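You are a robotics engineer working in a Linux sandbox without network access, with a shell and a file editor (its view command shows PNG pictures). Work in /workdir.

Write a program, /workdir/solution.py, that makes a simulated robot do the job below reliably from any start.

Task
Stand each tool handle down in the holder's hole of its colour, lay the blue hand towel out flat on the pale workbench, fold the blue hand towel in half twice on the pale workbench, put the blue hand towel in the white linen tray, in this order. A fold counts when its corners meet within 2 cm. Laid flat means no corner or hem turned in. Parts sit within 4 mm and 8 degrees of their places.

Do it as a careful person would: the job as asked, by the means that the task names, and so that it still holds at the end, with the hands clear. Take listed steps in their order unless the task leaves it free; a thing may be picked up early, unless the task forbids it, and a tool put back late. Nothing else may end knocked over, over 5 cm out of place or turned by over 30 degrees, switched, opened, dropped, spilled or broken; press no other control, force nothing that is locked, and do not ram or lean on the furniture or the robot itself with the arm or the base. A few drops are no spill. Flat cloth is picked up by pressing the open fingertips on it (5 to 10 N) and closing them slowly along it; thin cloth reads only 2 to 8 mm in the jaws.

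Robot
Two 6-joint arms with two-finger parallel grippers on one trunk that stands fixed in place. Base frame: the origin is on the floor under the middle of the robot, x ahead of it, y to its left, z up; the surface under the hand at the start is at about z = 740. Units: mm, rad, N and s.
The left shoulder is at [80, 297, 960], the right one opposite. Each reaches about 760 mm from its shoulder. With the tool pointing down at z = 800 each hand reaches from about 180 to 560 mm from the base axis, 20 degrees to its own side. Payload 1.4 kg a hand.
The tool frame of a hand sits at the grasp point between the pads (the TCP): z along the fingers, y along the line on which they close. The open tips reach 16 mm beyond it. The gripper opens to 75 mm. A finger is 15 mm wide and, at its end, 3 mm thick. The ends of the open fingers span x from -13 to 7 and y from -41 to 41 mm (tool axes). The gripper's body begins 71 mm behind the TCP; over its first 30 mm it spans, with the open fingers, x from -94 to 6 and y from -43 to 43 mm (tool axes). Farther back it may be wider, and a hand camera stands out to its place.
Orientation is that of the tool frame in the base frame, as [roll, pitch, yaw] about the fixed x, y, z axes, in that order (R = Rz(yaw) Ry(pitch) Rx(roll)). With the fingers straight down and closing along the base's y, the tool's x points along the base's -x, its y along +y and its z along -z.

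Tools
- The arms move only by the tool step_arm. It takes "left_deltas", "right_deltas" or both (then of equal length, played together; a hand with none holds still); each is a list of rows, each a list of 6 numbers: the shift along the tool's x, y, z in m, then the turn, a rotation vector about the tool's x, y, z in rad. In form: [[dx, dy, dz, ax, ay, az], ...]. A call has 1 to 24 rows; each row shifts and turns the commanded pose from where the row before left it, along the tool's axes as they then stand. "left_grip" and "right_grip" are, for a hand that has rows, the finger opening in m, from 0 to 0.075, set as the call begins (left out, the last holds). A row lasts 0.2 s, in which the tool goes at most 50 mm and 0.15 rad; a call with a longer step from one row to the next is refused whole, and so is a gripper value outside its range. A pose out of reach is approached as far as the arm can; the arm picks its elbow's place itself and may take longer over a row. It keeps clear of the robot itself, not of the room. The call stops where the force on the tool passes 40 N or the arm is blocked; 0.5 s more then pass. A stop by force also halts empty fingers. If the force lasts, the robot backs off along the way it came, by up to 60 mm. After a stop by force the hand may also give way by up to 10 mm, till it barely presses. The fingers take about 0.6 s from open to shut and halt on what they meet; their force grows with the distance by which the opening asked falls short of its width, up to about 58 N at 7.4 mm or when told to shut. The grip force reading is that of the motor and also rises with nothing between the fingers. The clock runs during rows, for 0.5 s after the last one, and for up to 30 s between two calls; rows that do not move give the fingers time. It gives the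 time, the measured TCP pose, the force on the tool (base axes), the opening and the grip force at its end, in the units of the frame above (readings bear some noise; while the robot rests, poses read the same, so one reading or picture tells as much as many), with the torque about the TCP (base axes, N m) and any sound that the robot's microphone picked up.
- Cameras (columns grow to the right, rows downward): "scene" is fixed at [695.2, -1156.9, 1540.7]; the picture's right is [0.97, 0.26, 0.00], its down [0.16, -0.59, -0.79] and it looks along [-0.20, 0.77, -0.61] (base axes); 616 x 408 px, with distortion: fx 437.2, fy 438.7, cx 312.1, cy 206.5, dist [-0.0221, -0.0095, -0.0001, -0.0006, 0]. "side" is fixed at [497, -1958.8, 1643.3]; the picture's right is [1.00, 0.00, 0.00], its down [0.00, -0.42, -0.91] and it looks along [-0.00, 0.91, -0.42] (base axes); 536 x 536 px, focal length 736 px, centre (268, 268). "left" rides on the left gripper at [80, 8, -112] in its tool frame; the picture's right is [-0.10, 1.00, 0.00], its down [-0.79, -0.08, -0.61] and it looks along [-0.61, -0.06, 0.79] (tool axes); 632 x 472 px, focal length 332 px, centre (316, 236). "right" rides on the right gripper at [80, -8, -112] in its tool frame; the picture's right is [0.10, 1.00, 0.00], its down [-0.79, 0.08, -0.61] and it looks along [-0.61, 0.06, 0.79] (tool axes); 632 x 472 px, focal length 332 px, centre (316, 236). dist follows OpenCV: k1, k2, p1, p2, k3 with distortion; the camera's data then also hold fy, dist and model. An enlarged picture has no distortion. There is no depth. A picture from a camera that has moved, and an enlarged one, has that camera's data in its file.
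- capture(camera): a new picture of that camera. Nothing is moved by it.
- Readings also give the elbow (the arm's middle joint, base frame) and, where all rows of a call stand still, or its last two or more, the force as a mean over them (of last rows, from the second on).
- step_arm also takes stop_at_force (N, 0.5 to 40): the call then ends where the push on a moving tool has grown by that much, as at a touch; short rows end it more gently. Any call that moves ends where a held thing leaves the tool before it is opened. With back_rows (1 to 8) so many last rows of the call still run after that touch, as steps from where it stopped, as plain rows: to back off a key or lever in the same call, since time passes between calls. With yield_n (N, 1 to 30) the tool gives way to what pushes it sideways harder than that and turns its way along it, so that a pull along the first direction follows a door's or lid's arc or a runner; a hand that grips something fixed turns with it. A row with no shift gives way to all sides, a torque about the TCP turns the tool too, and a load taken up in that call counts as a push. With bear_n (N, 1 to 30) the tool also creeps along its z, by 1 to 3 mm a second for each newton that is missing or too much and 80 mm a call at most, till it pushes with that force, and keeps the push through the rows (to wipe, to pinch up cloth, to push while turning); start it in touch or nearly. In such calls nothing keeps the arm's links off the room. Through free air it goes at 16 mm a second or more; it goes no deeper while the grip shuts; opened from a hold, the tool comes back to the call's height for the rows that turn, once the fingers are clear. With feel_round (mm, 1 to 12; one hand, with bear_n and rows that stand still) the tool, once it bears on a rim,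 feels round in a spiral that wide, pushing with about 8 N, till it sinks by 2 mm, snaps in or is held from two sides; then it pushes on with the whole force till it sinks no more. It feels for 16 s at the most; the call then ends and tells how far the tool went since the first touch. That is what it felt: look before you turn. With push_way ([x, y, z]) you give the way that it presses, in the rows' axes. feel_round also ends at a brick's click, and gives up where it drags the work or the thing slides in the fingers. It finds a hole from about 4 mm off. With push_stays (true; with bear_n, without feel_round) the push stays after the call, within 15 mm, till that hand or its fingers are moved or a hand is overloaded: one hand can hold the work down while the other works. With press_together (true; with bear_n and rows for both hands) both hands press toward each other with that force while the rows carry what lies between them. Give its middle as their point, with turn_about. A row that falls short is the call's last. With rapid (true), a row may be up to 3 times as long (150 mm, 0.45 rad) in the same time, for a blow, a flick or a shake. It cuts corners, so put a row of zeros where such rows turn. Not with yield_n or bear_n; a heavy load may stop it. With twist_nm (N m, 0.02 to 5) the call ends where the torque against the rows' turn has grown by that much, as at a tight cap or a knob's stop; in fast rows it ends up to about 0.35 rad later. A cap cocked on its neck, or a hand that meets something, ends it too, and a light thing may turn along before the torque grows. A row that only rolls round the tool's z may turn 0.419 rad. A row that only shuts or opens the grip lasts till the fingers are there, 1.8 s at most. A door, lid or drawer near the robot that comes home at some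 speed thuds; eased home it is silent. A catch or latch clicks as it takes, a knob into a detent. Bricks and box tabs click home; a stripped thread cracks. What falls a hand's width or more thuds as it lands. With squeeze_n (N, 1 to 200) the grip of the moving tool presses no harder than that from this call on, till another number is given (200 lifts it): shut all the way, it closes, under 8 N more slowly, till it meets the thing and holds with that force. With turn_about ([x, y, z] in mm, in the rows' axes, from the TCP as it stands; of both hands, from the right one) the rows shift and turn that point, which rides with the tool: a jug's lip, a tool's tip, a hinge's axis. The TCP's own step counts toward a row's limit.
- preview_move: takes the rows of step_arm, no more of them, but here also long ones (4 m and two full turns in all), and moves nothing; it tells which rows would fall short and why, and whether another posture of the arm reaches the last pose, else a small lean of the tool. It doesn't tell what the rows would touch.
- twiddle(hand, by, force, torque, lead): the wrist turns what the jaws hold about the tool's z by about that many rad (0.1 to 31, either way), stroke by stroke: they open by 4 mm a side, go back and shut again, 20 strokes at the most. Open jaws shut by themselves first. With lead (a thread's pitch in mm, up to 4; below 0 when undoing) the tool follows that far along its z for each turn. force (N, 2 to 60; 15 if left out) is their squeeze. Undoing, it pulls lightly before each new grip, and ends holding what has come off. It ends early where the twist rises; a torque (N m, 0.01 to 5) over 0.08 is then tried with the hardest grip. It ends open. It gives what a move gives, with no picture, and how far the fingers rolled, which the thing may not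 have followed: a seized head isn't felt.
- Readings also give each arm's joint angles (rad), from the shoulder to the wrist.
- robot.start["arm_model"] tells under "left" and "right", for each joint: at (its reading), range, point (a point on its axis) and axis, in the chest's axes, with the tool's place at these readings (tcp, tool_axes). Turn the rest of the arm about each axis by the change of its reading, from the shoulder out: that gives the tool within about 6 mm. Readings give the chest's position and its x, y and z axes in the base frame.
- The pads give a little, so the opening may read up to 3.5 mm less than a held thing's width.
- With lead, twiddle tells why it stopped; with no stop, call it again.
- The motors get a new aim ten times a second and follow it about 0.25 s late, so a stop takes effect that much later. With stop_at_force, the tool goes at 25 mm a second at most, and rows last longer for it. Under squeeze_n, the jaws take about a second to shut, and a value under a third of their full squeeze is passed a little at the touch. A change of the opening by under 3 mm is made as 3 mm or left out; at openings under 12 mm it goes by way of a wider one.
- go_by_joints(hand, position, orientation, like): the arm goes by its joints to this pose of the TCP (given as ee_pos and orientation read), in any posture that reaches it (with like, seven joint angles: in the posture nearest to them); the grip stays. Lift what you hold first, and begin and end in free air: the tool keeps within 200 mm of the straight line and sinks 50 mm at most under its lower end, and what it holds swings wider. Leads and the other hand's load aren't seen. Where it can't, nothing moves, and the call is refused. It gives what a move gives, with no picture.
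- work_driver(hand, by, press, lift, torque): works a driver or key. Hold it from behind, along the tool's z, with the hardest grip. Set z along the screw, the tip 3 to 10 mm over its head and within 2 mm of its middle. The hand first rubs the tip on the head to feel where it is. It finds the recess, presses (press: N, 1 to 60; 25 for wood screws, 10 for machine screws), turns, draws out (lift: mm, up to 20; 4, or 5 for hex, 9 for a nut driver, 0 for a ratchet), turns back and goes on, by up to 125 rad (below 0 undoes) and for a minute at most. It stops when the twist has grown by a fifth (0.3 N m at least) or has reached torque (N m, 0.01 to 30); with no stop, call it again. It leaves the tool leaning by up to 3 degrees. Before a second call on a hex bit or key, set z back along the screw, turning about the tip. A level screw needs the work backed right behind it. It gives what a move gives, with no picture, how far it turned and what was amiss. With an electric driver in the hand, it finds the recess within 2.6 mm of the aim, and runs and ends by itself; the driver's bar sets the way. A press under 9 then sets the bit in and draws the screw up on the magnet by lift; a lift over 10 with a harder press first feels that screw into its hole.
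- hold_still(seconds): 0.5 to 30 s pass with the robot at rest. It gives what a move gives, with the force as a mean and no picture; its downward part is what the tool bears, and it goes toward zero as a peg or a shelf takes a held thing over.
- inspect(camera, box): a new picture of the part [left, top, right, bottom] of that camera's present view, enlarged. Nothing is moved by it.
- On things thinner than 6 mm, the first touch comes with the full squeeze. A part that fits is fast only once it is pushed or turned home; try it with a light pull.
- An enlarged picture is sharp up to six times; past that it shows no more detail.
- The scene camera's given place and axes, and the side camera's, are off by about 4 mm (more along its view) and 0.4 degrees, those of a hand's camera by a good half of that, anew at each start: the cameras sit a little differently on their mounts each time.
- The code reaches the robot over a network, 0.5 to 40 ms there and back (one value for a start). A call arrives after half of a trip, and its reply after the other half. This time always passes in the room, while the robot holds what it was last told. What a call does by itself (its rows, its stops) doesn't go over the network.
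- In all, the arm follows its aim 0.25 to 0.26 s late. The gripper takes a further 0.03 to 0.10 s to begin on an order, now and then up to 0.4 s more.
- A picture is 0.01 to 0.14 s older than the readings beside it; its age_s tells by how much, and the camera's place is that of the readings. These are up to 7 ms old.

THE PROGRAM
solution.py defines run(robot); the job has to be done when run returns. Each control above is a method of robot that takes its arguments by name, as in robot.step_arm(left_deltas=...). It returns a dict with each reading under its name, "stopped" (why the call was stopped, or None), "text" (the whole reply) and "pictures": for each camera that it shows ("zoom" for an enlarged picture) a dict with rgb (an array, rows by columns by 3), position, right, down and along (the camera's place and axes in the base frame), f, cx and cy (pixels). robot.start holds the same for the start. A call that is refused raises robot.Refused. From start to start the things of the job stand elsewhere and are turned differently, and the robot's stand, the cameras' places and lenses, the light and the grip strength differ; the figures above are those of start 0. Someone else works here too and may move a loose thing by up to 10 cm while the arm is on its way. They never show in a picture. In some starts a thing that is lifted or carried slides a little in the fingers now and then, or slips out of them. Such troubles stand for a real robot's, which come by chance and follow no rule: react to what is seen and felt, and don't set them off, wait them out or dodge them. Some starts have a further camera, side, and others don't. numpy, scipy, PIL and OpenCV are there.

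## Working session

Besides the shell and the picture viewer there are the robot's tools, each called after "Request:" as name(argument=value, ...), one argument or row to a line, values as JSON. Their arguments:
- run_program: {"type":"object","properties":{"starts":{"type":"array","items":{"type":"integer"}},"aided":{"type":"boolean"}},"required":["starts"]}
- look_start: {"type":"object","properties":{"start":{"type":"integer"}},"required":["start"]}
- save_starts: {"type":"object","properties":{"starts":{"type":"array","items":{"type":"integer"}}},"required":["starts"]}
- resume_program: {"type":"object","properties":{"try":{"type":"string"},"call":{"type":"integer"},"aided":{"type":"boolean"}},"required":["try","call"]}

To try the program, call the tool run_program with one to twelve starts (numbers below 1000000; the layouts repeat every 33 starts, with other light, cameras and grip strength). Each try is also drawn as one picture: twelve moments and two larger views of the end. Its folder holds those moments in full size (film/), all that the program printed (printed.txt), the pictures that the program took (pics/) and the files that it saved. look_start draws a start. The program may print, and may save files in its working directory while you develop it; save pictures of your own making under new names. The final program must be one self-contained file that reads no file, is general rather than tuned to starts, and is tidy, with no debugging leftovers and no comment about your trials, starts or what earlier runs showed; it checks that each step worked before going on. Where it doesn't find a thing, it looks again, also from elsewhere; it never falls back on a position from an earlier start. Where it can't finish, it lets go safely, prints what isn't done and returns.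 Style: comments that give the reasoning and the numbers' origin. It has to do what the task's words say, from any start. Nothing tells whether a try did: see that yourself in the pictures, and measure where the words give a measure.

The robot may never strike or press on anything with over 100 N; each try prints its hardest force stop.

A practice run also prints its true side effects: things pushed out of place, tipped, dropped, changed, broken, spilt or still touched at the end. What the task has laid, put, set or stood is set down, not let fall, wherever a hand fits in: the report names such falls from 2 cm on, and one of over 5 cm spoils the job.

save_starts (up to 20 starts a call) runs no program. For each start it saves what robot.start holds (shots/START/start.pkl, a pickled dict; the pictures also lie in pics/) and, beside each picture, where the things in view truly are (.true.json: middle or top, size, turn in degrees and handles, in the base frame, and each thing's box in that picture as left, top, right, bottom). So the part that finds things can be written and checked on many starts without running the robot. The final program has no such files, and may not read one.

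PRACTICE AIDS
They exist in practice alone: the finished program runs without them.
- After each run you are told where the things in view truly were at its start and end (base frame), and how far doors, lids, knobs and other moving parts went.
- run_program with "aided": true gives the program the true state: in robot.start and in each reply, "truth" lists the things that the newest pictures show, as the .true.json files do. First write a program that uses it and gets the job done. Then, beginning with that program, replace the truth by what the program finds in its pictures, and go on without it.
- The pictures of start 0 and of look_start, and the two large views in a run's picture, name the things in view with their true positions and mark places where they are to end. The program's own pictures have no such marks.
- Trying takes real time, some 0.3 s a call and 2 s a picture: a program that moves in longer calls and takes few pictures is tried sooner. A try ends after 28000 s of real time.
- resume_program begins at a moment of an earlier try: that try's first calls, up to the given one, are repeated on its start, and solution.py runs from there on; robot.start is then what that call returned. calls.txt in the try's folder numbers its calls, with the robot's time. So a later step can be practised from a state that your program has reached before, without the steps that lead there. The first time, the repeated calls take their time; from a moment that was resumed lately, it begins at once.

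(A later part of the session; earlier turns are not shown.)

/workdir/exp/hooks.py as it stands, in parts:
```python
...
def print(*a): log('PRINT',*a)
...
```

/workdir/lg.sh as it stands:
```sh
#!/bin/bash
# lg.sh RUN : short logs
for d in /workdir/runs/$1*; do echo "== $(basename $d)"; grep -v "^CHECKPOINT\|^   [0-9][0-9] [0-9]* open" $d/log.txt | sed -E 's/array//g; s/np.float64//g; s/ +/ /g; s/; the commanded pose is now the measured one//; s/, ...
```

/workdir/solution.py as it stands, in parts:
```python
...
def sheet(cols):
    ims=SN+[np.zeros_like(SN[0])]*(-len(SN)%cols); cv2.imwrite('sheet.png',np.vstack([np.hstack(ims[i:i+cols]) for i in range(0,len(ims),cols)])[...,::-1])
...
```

```bash
cd /workdir; ./lg.sh 125 170 | grep  "fingers [0-9]\|==\| taken \|tray \[\|take " | cut -c1-170; python3 - <<'Q'
import cv2,numpy as np
ims=[cv2.imread(f'/workdir/runs/125_start{n}/sheet.png') for n in (462,467,470,479)]
print([i.shape for i in ims])
ims=[cv2.resize(i[:598],None,fx=.75,fy=.75,interpolation=cv2.INTER_AREA) for i in ims]
cv2.imwrite('/tmp/m.png',np.vstack(ims))
Q
```

```text
== 125_start462
 take [(([377., 30.]), -21, -90.0, 4), (([ 278., -202.]), -11, 90.0, 4)]
 fingers 37.0@6/36.6@9 31.2@10/30.8@12 23.5@10/23.8@13 17.4@10/17.7@13 13.3@12/12.7@12 4.0@12/2.2@13 2.2@-1/2.1@-1
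 76 taken [[488, -135], [516, -221, 789], [289, -214, 768], [397, 51, 752]] open 0.35 top 791.0 pairs 207 228 spread 299
 take [(([ 465., -199.]), -1, 90.0, 4), (([469., 61.]), -1, -90.0, 4)]
 fingers 36.7@5/37.3@6 29.9@9/29.5@9 24.0@9/23.6@10 18.1@10/17.9@11 12.4@11/12.1@11 2.8@10/2.1@10 2.8@-3/2.1@-2
 138 taken [[697, 80], [692, -213], [261, -211], [265, 87]] open 0.93 top 766.0 pairs 432 431 spread 524
 take [(([ 379., -162.]), -30, 90.0, 18)]
 fingers 42.6@17 35.8@23 31.0@23 24.4@24 17.7@24 12.5@25 5.1@24 4.3@-3
 177 taken [[256, -109], [466, -253], [466, -260], [264, -128]] open 0.46 top 764.0 pairs 21 7 spread 259
 take [(([476., 5.]), -30, -90.0, 8)]
 fingers 37.0@5 30.1@7 24.3@9 17.5@10 12.7@9 2.0@11 2.0@-1
 193 taken [[255, -107], [471, -248], [472, -256], [263, -123]] open 0.44 top 770.0 pairs 18 8 spread 263
 tray [ 453.2 -447.5] -19
 218 tray [[525, -219], [529, -213], [521, -221], [519, -205]] open 0.27 top 773.0 pairs 15 12 spread 17
 take [(([ 457., -220.]), 87, 270.0, 4)]
 fingers 46.1@14 39.5@16 34.3@16 26.4@2 26.4@9 21.4@15 14.8@16 9.1@17 4.6@2
 fingers 44.5@15 38.7@16 33.1@15 27.5@17 20.6@2 20.6@10 14.8@14 6.0@16 5.7@1
 262 taken [[517, -196], [521, -200, 750], [517, -203], [492, -217, 750]] open 0.23 top 774.0 pairs 33 6 spread 34
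 tray [ 452.1 -447.3] -19
 273 tray [[335, -446], [330, -446], [330, -441], [341, -432]] open 0.26 top 775.0 pairs 15 5 spread 18
== 125_start467
 take [(([337., 104.]), -26, -90.0, 4), (([ 268., -134.]), 2, 90.0, 4)]
 fingers 37.0@7/37.2@8 30.8@10/31.2@11 23.8@10/23.2@11 17.6@11/18.0@11 11.6@11/12.0@12 3.2@11/3.6@10 2.8@-2/2.2@-3
 71 taken [[438, -87], [465, -169, 789], [270, -149, 768], [337, 120, 761]] open 0.35 top 791.0 pairs 231 197 spread 317
 take [(([ 457., -147.]), -1, 90.0, 4), (([461., 113.]), -1, -90.0, 4)]
 fingers 37.0@6/36.8@6 30.2@9/29.8@9 24.4@10/24.0@10 18.6@10/18.4@11 12.0@10/12.4@11 3.0@10/2.2@10 2.0@-2/2.0@-2
 132 taken [[670, 129], [668, -163], [232, -162], [235, 136]] open 0.91 top 767.0 pairs 435 436 spread 526
 take [(([ 376., -103.]), -29, 90.0, 18)]
 fingers 42.8@18 36.0@23 30.4@23 24.4@24 17.6@24 12.4@24 5.2@24 5.0@-2
 169 taken [[232, -58], [456, -195], [452, -203], [226, -64]] open 0.48 top 761.0 pairs 8 9 spread 265
 take [(([470., 65.]), -29, -90.0, 8)]
 fingers 36.8@7 30.8@9 24.0@8 18.4@9 12.6@10 4.4@11 2.2@-2
 182 taken [[232, -55], [457, -193], [453, -201], [227, -59]] open 0.46 top 768.0 pairs 6 9 spread 267
 tray [ 425.8 -393.5] 8
 207 tray [[506, -157], [508, -155], [507, -162], [503, -161]] open 0.26 top 760.0 pairs 5 7 spread 8
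 take [(([ 457., -164.]), 88, 270.0, 4)]
 fingers 46.4@14 39.2@15 33.2@1 33.2@9 27.0@14 20.8@16 16.0@17 12.6@16 12.4@2
 225 taken [[504, -146, 761], [504, -145, 765], [503, -150, 759], [495, -158, 756]] open 0.25 top 772.0 pairs 16 8 spread 18
 tray [ 427.1 -391.8] 8
 236 tray [[304, -461], [303, -461], [294, -461], [398, -399]] open 0.24 top 777.0 pairs 113 9 spread 121
== 125_start470
 take [(([332., 64.]), -34, -90.0, 4), (([ 229., -178.]), -13, 90.0, 4)]
 fingers 37.2@8/36.8@9 31.2@11/31.2@12 24.8@10/24.8@13 17.2@11/16.8@11 12.4@12/11.6@11 4.0@11/2.8@9 2.4@-1/2.8@-1
 72 taken [[438, -136], [465, -220, 789], [232, -192, 770], [340, 70, 758]] open 0.38 top 791.0 pairs 229 235 spread 317
 take [(([ 458., -189.]), -1, 90.0, 4), (([462., 73.]), -1, -90.0, 4)]
 fingers 36.8@6/37.2@5 29.2@8/29.2@7 24.4@9/24.4@9 17.6@10/17.6@12 12.0@10/12.0@11 2.0@10/2.0@11 2.0@-2/2.0@-2
 134 taken [[683, 77], [671, -215], [241, -209], [248, 89]] open 0.91 top 771.0 pairs 435 430 spread 526
 take [(([ 366., -148.]), -32, 90.0, 13)]
 fingers 35.6@21 30.4@24 23.2@2 23.2@16 18.8@21 12.8@24 5.6@25 3.2@-1
 172 taken [[243, -102], [460, -241], [457, -249], [242, -111]] open 0.47 top 769.0 pairs 9 9 spread 260
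 take [(([469., 17.]), -32, -90.0, 13)]
 fingers 36.8@5 30.0@8 24.0@9 19.2@10 11.6@10 4.0@11 4.0@-1
 187 taken [[244, -94], [464, -235], [463, -242], [243, -100]] open 0.46 top 773.0 pairs 6 7 spread 264
 tray [ 409.7 -571.4] -14
 212 tray [[515, -204], [516, -200], [516, -207], [509, -208]] open 0.26 top 760.0 pairs 7 7 spread 11
 take [(([ 460., -200.]), 89, 270.0, 4)]
 fingers 46.4@15 38.8@16 32.8@1 32.8@9 26.8@15 20.8@16 15.2@17 12.0@17 11.6@0
 232 taken [[513, -192, 760], [513, -190, 765], [512, -195, 757], [503, -200, 753]] open 0.25 top 770.0 pairs 15 9 spread 19
 tray [ 410.3 -571.3] -14
 243 tray [[273, -597], [277, -594, 753], [265, -595], [398, -584]] open 0.24 top 778.0 pairs 126 14 spread 133
== 125_start479
 take [(([321., 107.]), -32, -90.0, 4), (([ 266., -147.]), 1, 90.0, 4)]
 fingers 37.0@8/36.9@9 31.2@11/30.8@11 25.1@10/24.5@10 18.8@10/18.8@12 12.9@10/12.9@14 2.3@11/2.3@13 2.3@-1/2.1@-2
 77 taken [[438, -86], [466, -170, 789], [267, -166, 766], [333, 118, 761]] open 0.34 top 791.0 pairs 230 200 spread 318
 take [(([ 461., -147.]), -1, 90.0, 4), (([467., 117.]), -1, -90.0, -4)]
 fingers 37.0@5/37.0@6 31.2@9/31.2@8 25.5@10/25.5@9 18.6@10/18.6@9 12.7@10/10.8@10 2.1@10/2.9@11 2.1@-2/2.9@-2
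 138 taken [[686, 129], [675, -164], [251, -163], [248, 134]] open 0.92 top 767.0 pairs 438 424 spread 524
 take [(([ 369., -106.]), -31, 90.0, 18)]
 fingers 42.8@16 36.9@22 31.2@25 24.3@24 19.0@26 12.5@26 3.2@25 3.2@1
 177 taken [[228, -67], [435, -218], [435, -225], [231, -83]] open 0.47 top 769.0 pairs 16 7 spread 260
 take [(([469., 62.]), -31, -90.0, 4)]
 fingers 31.4@8 25.8@8 19.4@9 13.1@1 12.9@5 0.0@9 0.0@-3
 fingers 36.9@5 31.0@8 24.9@10 18.8@10 13.1@9 0.0@9 0.0@-1
 fingers 37.0@5 30.8@9 24.7@9 19.4@8 14.1@10 0.0@10 0.0@0
 221 taken [[227, -68], [435, -218], [434, -225], [231, -83]] open 0.47 top 770.0 pairs 16 7 spread 260
 take [(([237., -88.]), 60, -98.0, -4), (([ 417., -218.]), 53, 74.0, 8)]
 242 taken [[225, -65], [436, -218], [435, -226], [226, -78]] open 0.47 top 770.0 pairs 13 8 spread 265
 take [(([236., -87.]), 68, -106.0, -4), (([ 417., -218.]), 51, 74.0, 8)]
 265 taken [[225, -65], [436, -218], [435, -226], [226, -78]] open 0.47 top 770.0 pairs 13 8 spread 265
 take [(([304., 118.]), 6, -90.0, 4), (([ 352., -131.]), 17, 90.0, 4)]
 fingers 36.9@8/36.9@8 30.8@10/30.8@12 24.9@11/24.7@11 19.4@11/19.2@12 13.5@10/13.3@12 4.8@10/4.4@11 2.7@-1/2.5@-2
 316 taken [[306, 136, 771], [355, -140, 765], [356, -148, 759], [304, 139, 766]] open 0.45 top 780.0 pairs 6 10 spread 292
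[(598, 2400, 3), (598, 2400, 3), (598, 2400, 3), (598, 2400, 3)]
```

View /tmp/m.png

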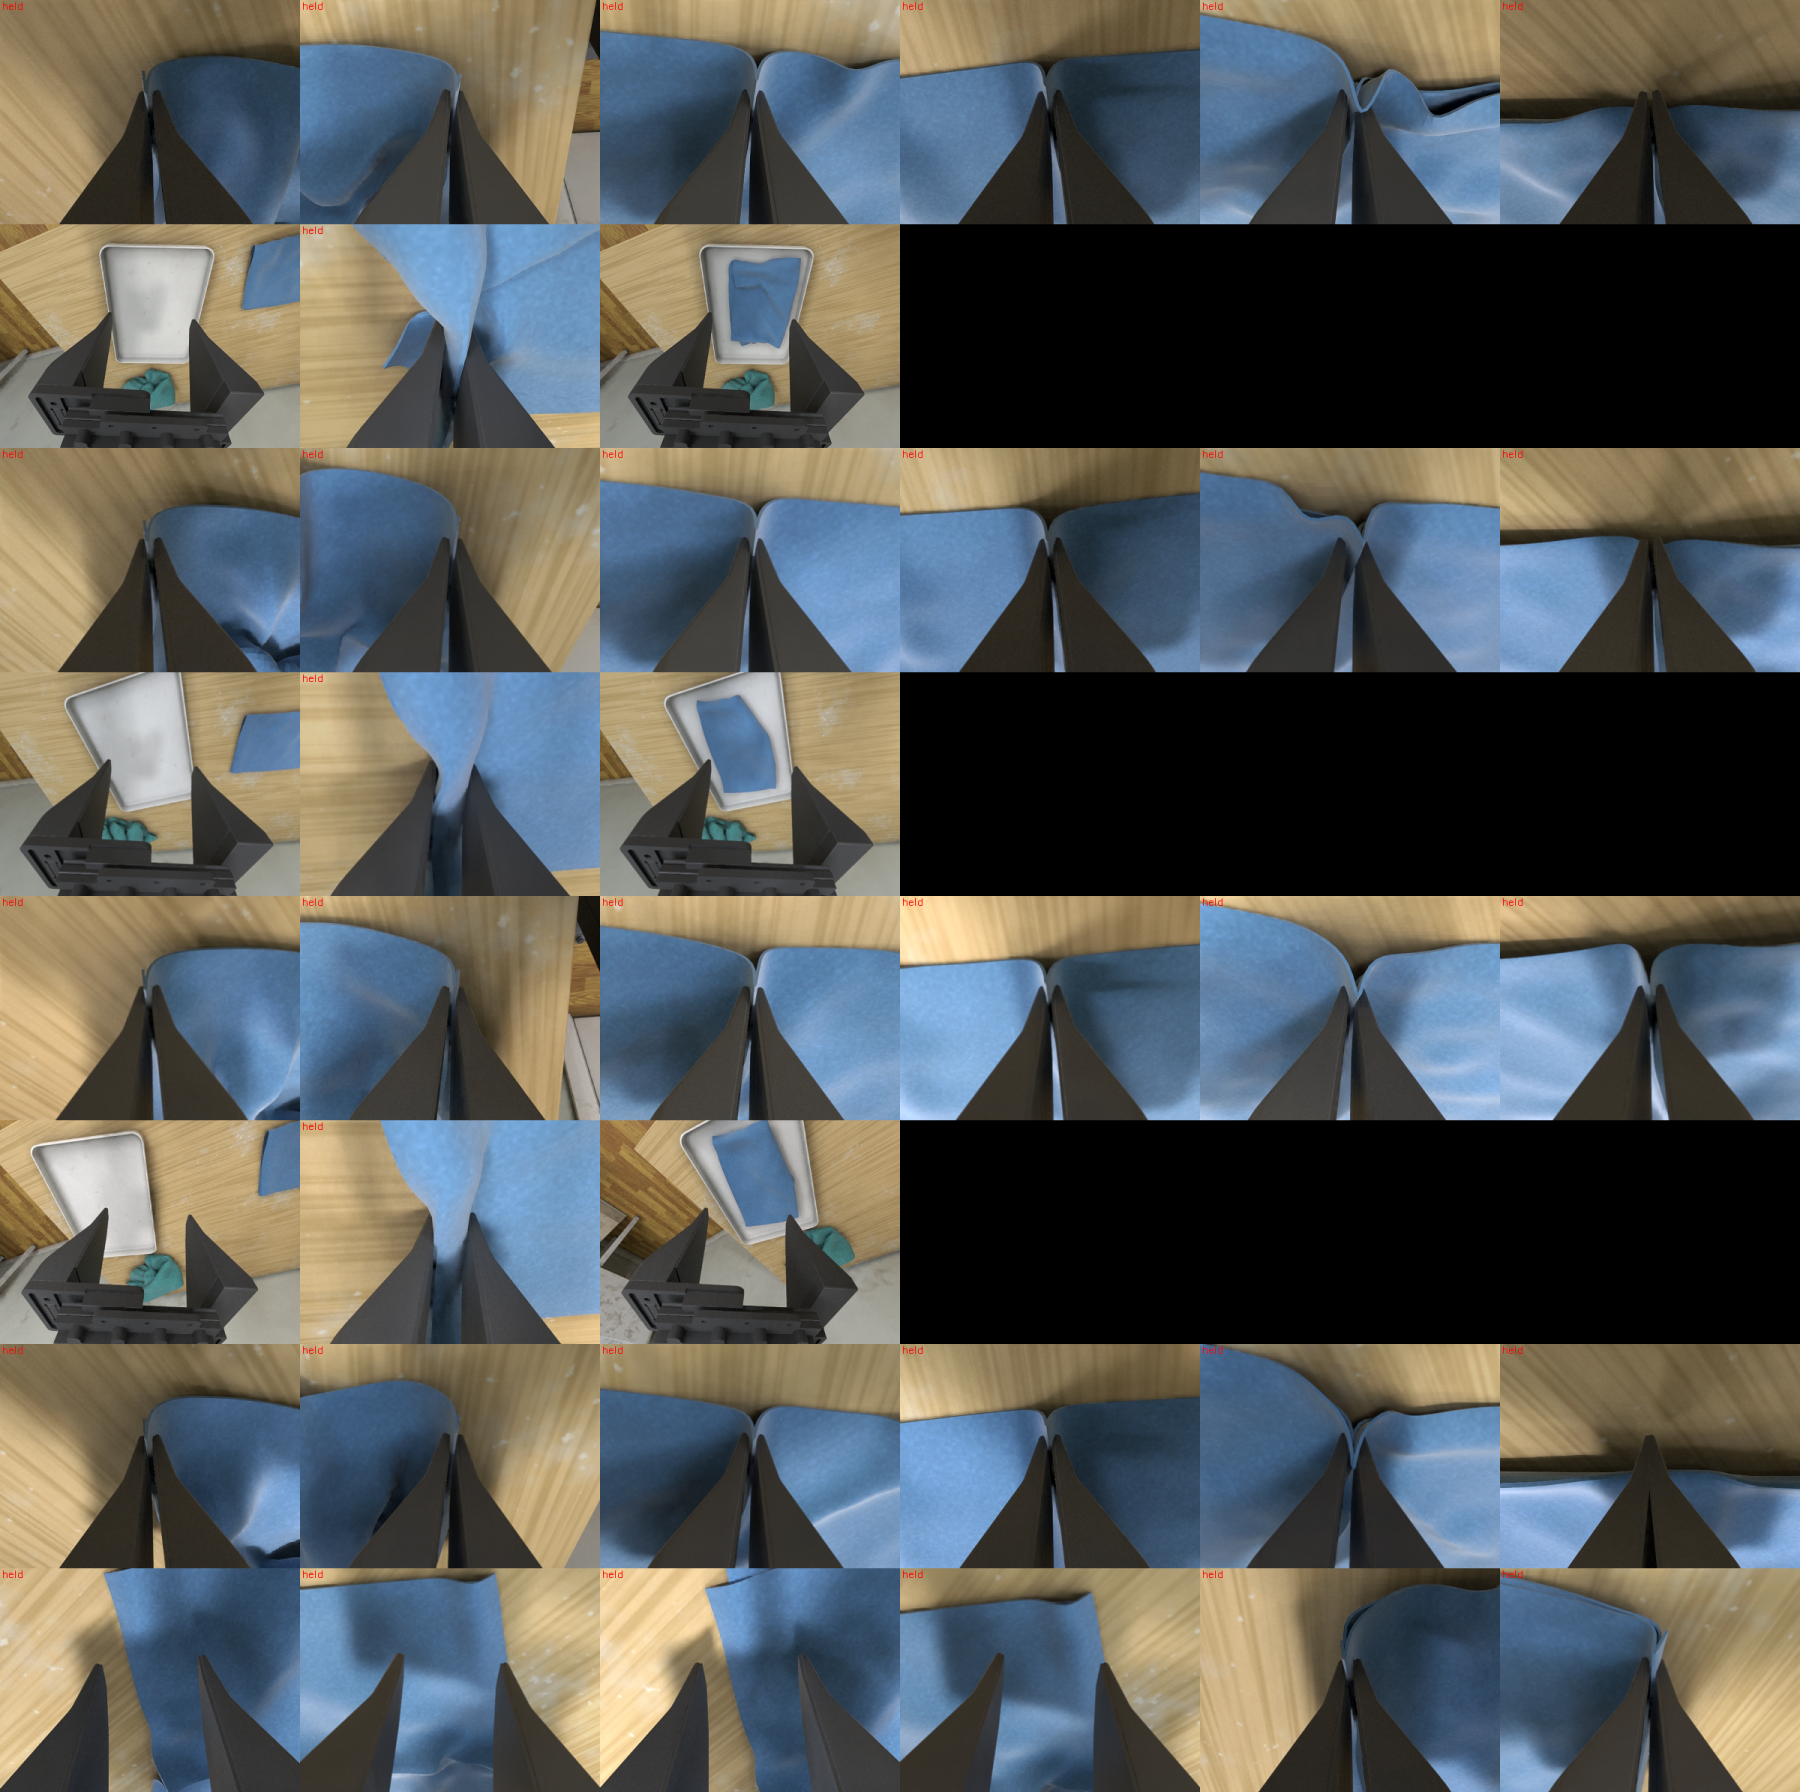

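```bash
cd /workdir/runs/125_start479; ls pics/*.png | sed -n 55,80p | tr '\n' ' '; python3 - <<'Q'
import cv2,numpy as np,glob
fs=sorted(glob.glob('pics/*.png'))
z=[i for i,f in enumerate(fs) if 'zoom' in f]
i=z[4]
print(fs[i-2:i+4])
ims=[cv2.resize(cv2.imread(f),(632,472)) for f in fs[i-2:i+4]]
cv2.imwrite('/tmp/m.png',np.vstack([np.hstack(ims[:3]),np.hstack(ims[3:])]))
Q
```

```text
pics/170_right.png pics/175_left.png pics/176_right.png pics/178_left.png pics/179_right.png pics/182_left.png pics/183_right.png pics/187_left.png pics/188_right.png pics/204_zoom.png pics/205_right.png pics/251_zoom.png pics/258_left.png pics/259_right.png pics/261_left.png pics/262_right.png pics/264_left.png pics/265_right.png pics/270_left.png pics/271_right.png pics/273_zoom.png pics/274_zoom.png pics/280_left.png pics/281_right.png pics/284_left.png pics/285_right.png ['pics/187_left.png', 'pics/188_right.png', 'pics/204_zoom.png', 'pics/205_right.png', 'pics/251_zoom.png', 'pics/258_left.png']
```

View /tmp/m.png

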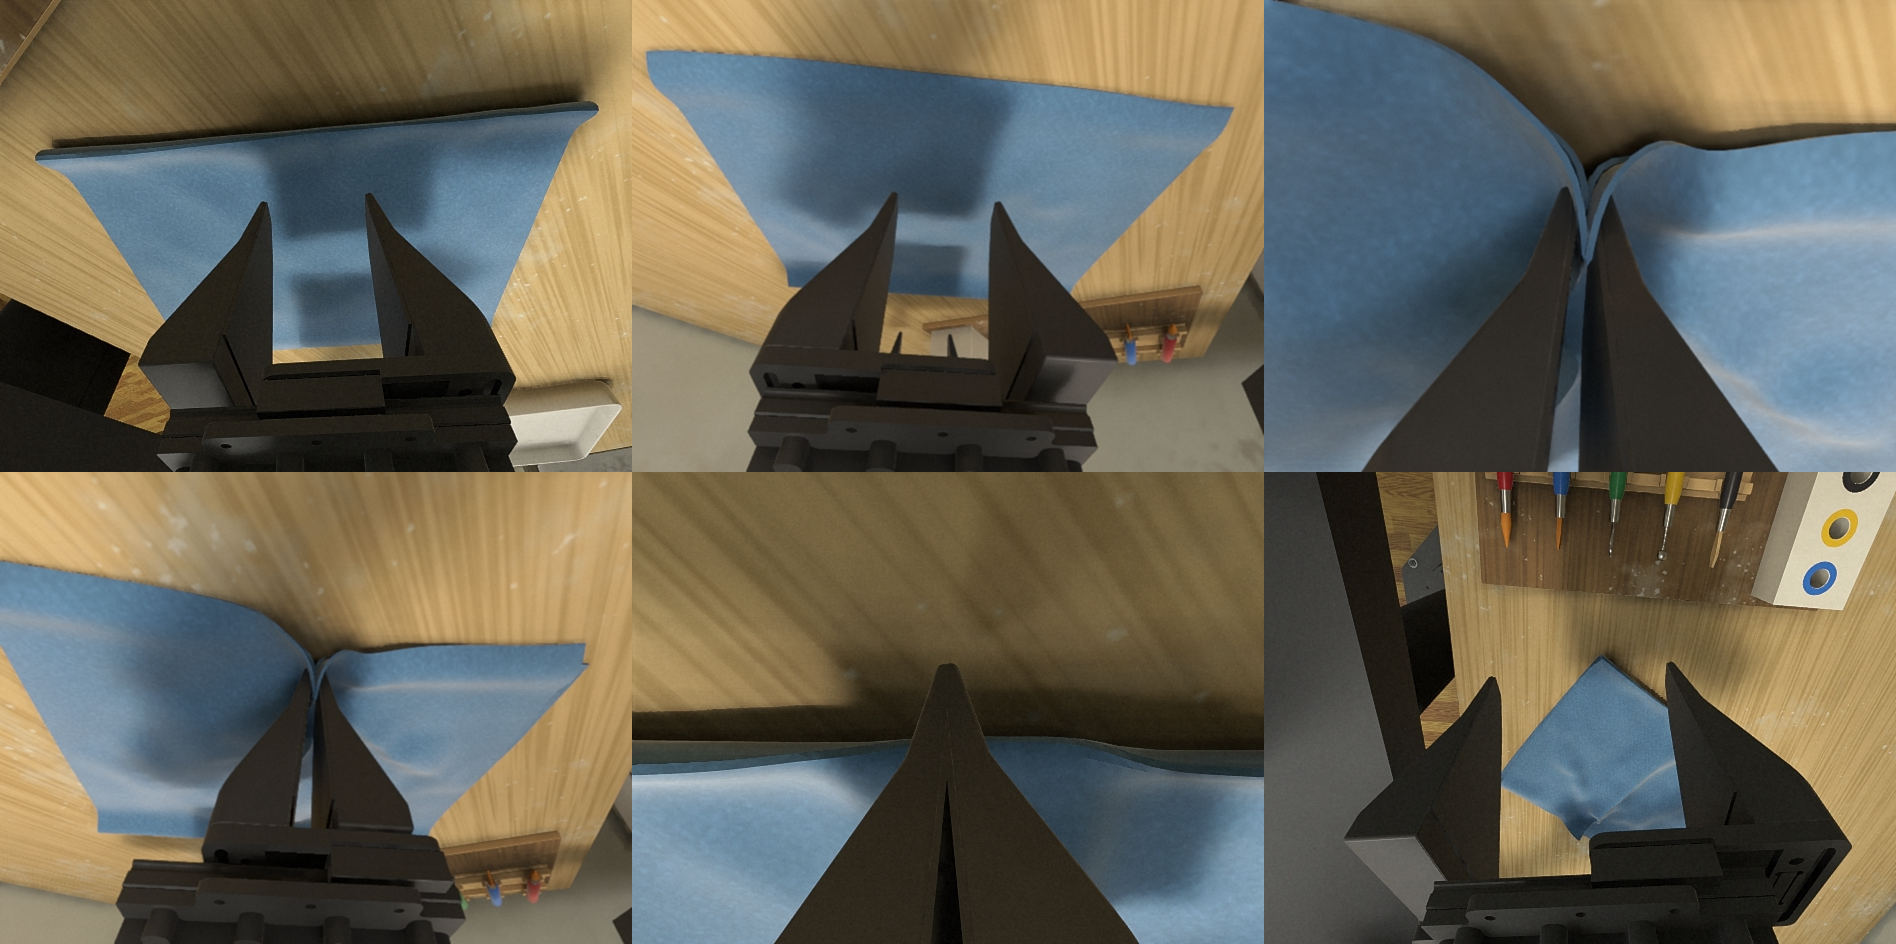

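```bash
cd /workdir; ls -t exp | head -14; for f in exp/t6[6-9].py exp/t7[01].py; do echo "## $f"; cat $f; done 2>/dev/null | cut -c1-220 | head -90; for r in 113 114 115 116; do ./lg.sh $r 200; done
```

```text
t81.py
hooks.py
t80.py
t50.py
t74.py
full.py
m.py
t73.py
t72.py
t71.py
t70.py
t58.py
t63.py
t62.py
## exp/t6[6-9].py
## exp/t70.py
def stow2(w,towel,span=72,inside=20,tail=(9,5,0),down=-20):
    rig=w.rig; arm=w.arms['right']
    far_left, near_left, near_right, far_right = towel.sides(0)
    along = (far_left + near_left - far_right - near_right) / 2
    length, way = norm(along), heading(along)
    apex=inside+span/2
    grips = w.plan_grips({"right": ((far_right+near_right)/2 + apex*toward(way), way)}, swerves=(180, 188, 172), stages=[(span,-span/2,0),(0,0,0)])
    grip=grips['right']; log('grip',grip.place,grip.yaw,grip.lean)
    w.hover({"right": raised(grip.pose(), 60)}, 75)
    w.go({'right':raised(grip.pose(),40)},grips={'right':span})
    w.work_fingers(grips,[*range(span,12,-6),*tail])
    close_up(rig,'right','held %.1f'%arm.opening,70); truth(rig,'taken',look=False); log('held',arm.opening)
    hang=length-apex-span/2
    def over(share, z): return {"right": arm.tilted((vec(grip.place + share * hang*toward(way), BENCH + z), facing(way + grip.yaw)))}
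    yaw=w.tray.yaw
    end=w.tray.middle+(length/2-hang)*toward(yaw)      # where the fingers come down
    def at(short, z, pitch):
        return {"right": arm.tilted((vec(end+short*toward(yaw), TRAY_FLOOR + z), pitched(yaw, pitch) @ facing(yaw - 90)))}
    w.carry(over(0.3, 0.6 * hang+16), over(0.7, hang + 95), speed=120)
    truth(rig,'hanging','right'); scene(rig,arm.pose[0]-(0,0,80),200)
    w.carry(at(hang+5,hang+90,10),speed=120)
    rig.call("hold_still", seconds=1.5)
    w.carry(*[at(*s) for s in [(hang,hang+25,10),(0.6*hang,0.85*hang+16,10),(0.25*hang,0.5*hang+16,0),(0,50,down),(0,34,down)]],speed=110)
    truth(rig,'laid','right'); close_up(rig,'right','laid',90); scene(rig,arm.pose[0],150)
    g=Grip(end,yaw,-90,0,[(span,-span-6,0),(0,0,0)])
    w.work_fingers({'right':g},[0,*range(12,span+1,12)])
    close_up(rig,'right','opened',90); truth(rig,'opened',look=False)
    w.look_in_tray(); sheet(6)
def main(robot):
    rig,w=again(robot,'112_start399/cp_06'); w.look_in_tray(); stow2(w,w.towel)
## exp/t71.py
def C(rig): rig.look('right'); return np.array(rig.robot.truth['blue hand towel']['own_corners'])
def probe(w,place,way,span,force,ops,rows=3,yaw=270,**kw):
    rig=w.rig; h='right'; g=Grip(place,way,yaw,0,[(span,-span/2,0),(0,0,0)]); P={h:g.pose()}
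    w.go(lifted(P,30),grips={h:span}); w.press(P,force); c0=C(rig)
    for o in ops: rig.still([h],rows,grips={h:o},bear_n=force,**kw)
    d=(C(rig)-c0)[:,:2]@toward(way); log('  probe',span,force,ops,kw,'opening',rig.arms[h].opening,'z',rig.pose(h)[0][2].round(1),'F',rig.arms[h].force,'follow (top..bottom)',d[[2,1,0,3]].round())
    close_up(rig,h,'%d %d'%(span,force),60); sheet(6)
    for o in (span/2,span): rig.still([h],3,grips={h:o},bear_n=force,squeeze_n=200)
    w.let_up(P,20); d=(C(rig)-c0)[:,:2]@toward(way); log('      after',d[[2,1,0,3]].round())
def main(robot):
    rig,w=again(robot,'112_start399/cp_06')
    fl,nl,nr,fr=w.towel.sides(0); way=heading(fl+nl-fr-nr); place=fr+35*unit(nr-fr)+52*toward(way)
    w.hover({'right':(vec(place,820),facing(way-90,0))},60)
    probe(w,place,way,60,22,range(54,20,-6))
    probe(w,place,way,60,14,[24],rows=15,squeeze_n=7)
    probe(w,place,way,60,3,range(54,20,-6))
== 113_start399
 tray [ 413.6 -398.9] 5
 195 tray [[512, -141], [517, -141], [514, -151], [511, -146]] open 0.27 top 768.0 pairs 5 11 spread 11
grip [ 443.5 -104.3] 270.0 8
 ! 218 ['stopped in row 2 (right hand): the held thing left the tool']
 221 taken [[516, -136], [514, -112], [512, -110, 752], [514, -140]] open 0.23 top 790.0 pairs 4 8 spread 31
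held 3.6
 224 hanging [[377, -43, 761], [513, -4, 920], [514, -11, 935], [373, -38, 767]] open 0.09 top 969.0 pairs 9 17 spread 224
 231 laid [[476, -375], [408, -443], [377, -452], [462, -364]] open 0.24 top 794.0 pairs 18 32 spread 125
 246 opened [[422, -390], [342, -434], [282, -457], [406, -380]] open 0.28 top 786.0 pairs 19 64 spread 155
 tray [ 413.6 -398.9] 5
 251 tray [[419, -388], [332, -429], [281, -443], [404, -378]] open 0.27 top 788.0 pairs 18 53 spread 149
== 114_start399
 probe 60 22 range(54, 20, -6) {} opening 24.0 z 757.2 F [-2.8 -2.8 22.5] follow (top..bottom) [21. 12. 10. 11.]
 after [15. 6. 3. 4.]
 probe 60 14 [24] {'squeeze_n': 7} opening 25.2 z 758.7 F [-5.3 -3.2 15.4] follow (top..bottom) [11. 8. 5. 6.]
 after [ 5. 13. 9. 11.]
 probe 60 3 range(54, 20, -6) {} opening 23.7 z 760.6 F [-1. -0.4 5.8] follow (top..bottom) [17. 6. 8. 9.]
 after [10. 0. 2. 4.]
== 115_start399
grip fold1 [447.2 80.3] -91 90.0 18 [(52, -6, 4), (34, 9, 6), (16, 18, 9), (0, 26, 9)] 15
 208 taken [[514, -126], [518, -126], [518, -130], [512, -132]] open 0.22 top 787.0 pairs 6 4 spread 9
held 3.9
 211 hanging [[539, -18, 828], [526, -23, 826], [533, -21, 829], [508, -21, 802]] open 0.06 top 1060.0 pairs 41 8 spread 41
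 218 laid [[517, -419], [485, -434, 758], [486, -437], [535, -354]] open 0.24 top 820.0 pairs 67 12 spread 96
 tray [ 413.7 -398.7] 5
 225 tray [[518, -417], [486, -433, 757], [486, -437], [533, -354]] open 0.29 top 772.0 pairs 65 12 spread 95
== 116_start399
grip hems [ 454.4 -160.3] 89 270.0 8 [(52, -6, 4), (34, 9, 6), (16, 18, 9), (0, 26, 9)] 15
 ! 198 ['stopped in row 3 (right hand): the held thing left the tool']
 206 taken [[507, -145, 753], [510, -147, 755], [507, -148], [506, -146]] open 0.25 top 770.0 pairs 6 9 spread 9
held 10.2
 209 hanging [[507, -40, 1033], [508, -40, 1035], [504, -43, 1040], [507, -40, 1029]] open 0.08 top 1054.0 pairs 4 7 spread 12
 216 laid [[315, -446, 755], [314, -445, 756], [317, -448, 768], [316, -445, 750]] open 0.24 top 788.0 pairs 5 13 spread 18
 tray [ 413. -398.2] 5
 223 tray [[303, -452], [299, -453], [297, -451], [303, -450]] open 0.26 top 770.0 pairs 2 3 spread 6
```

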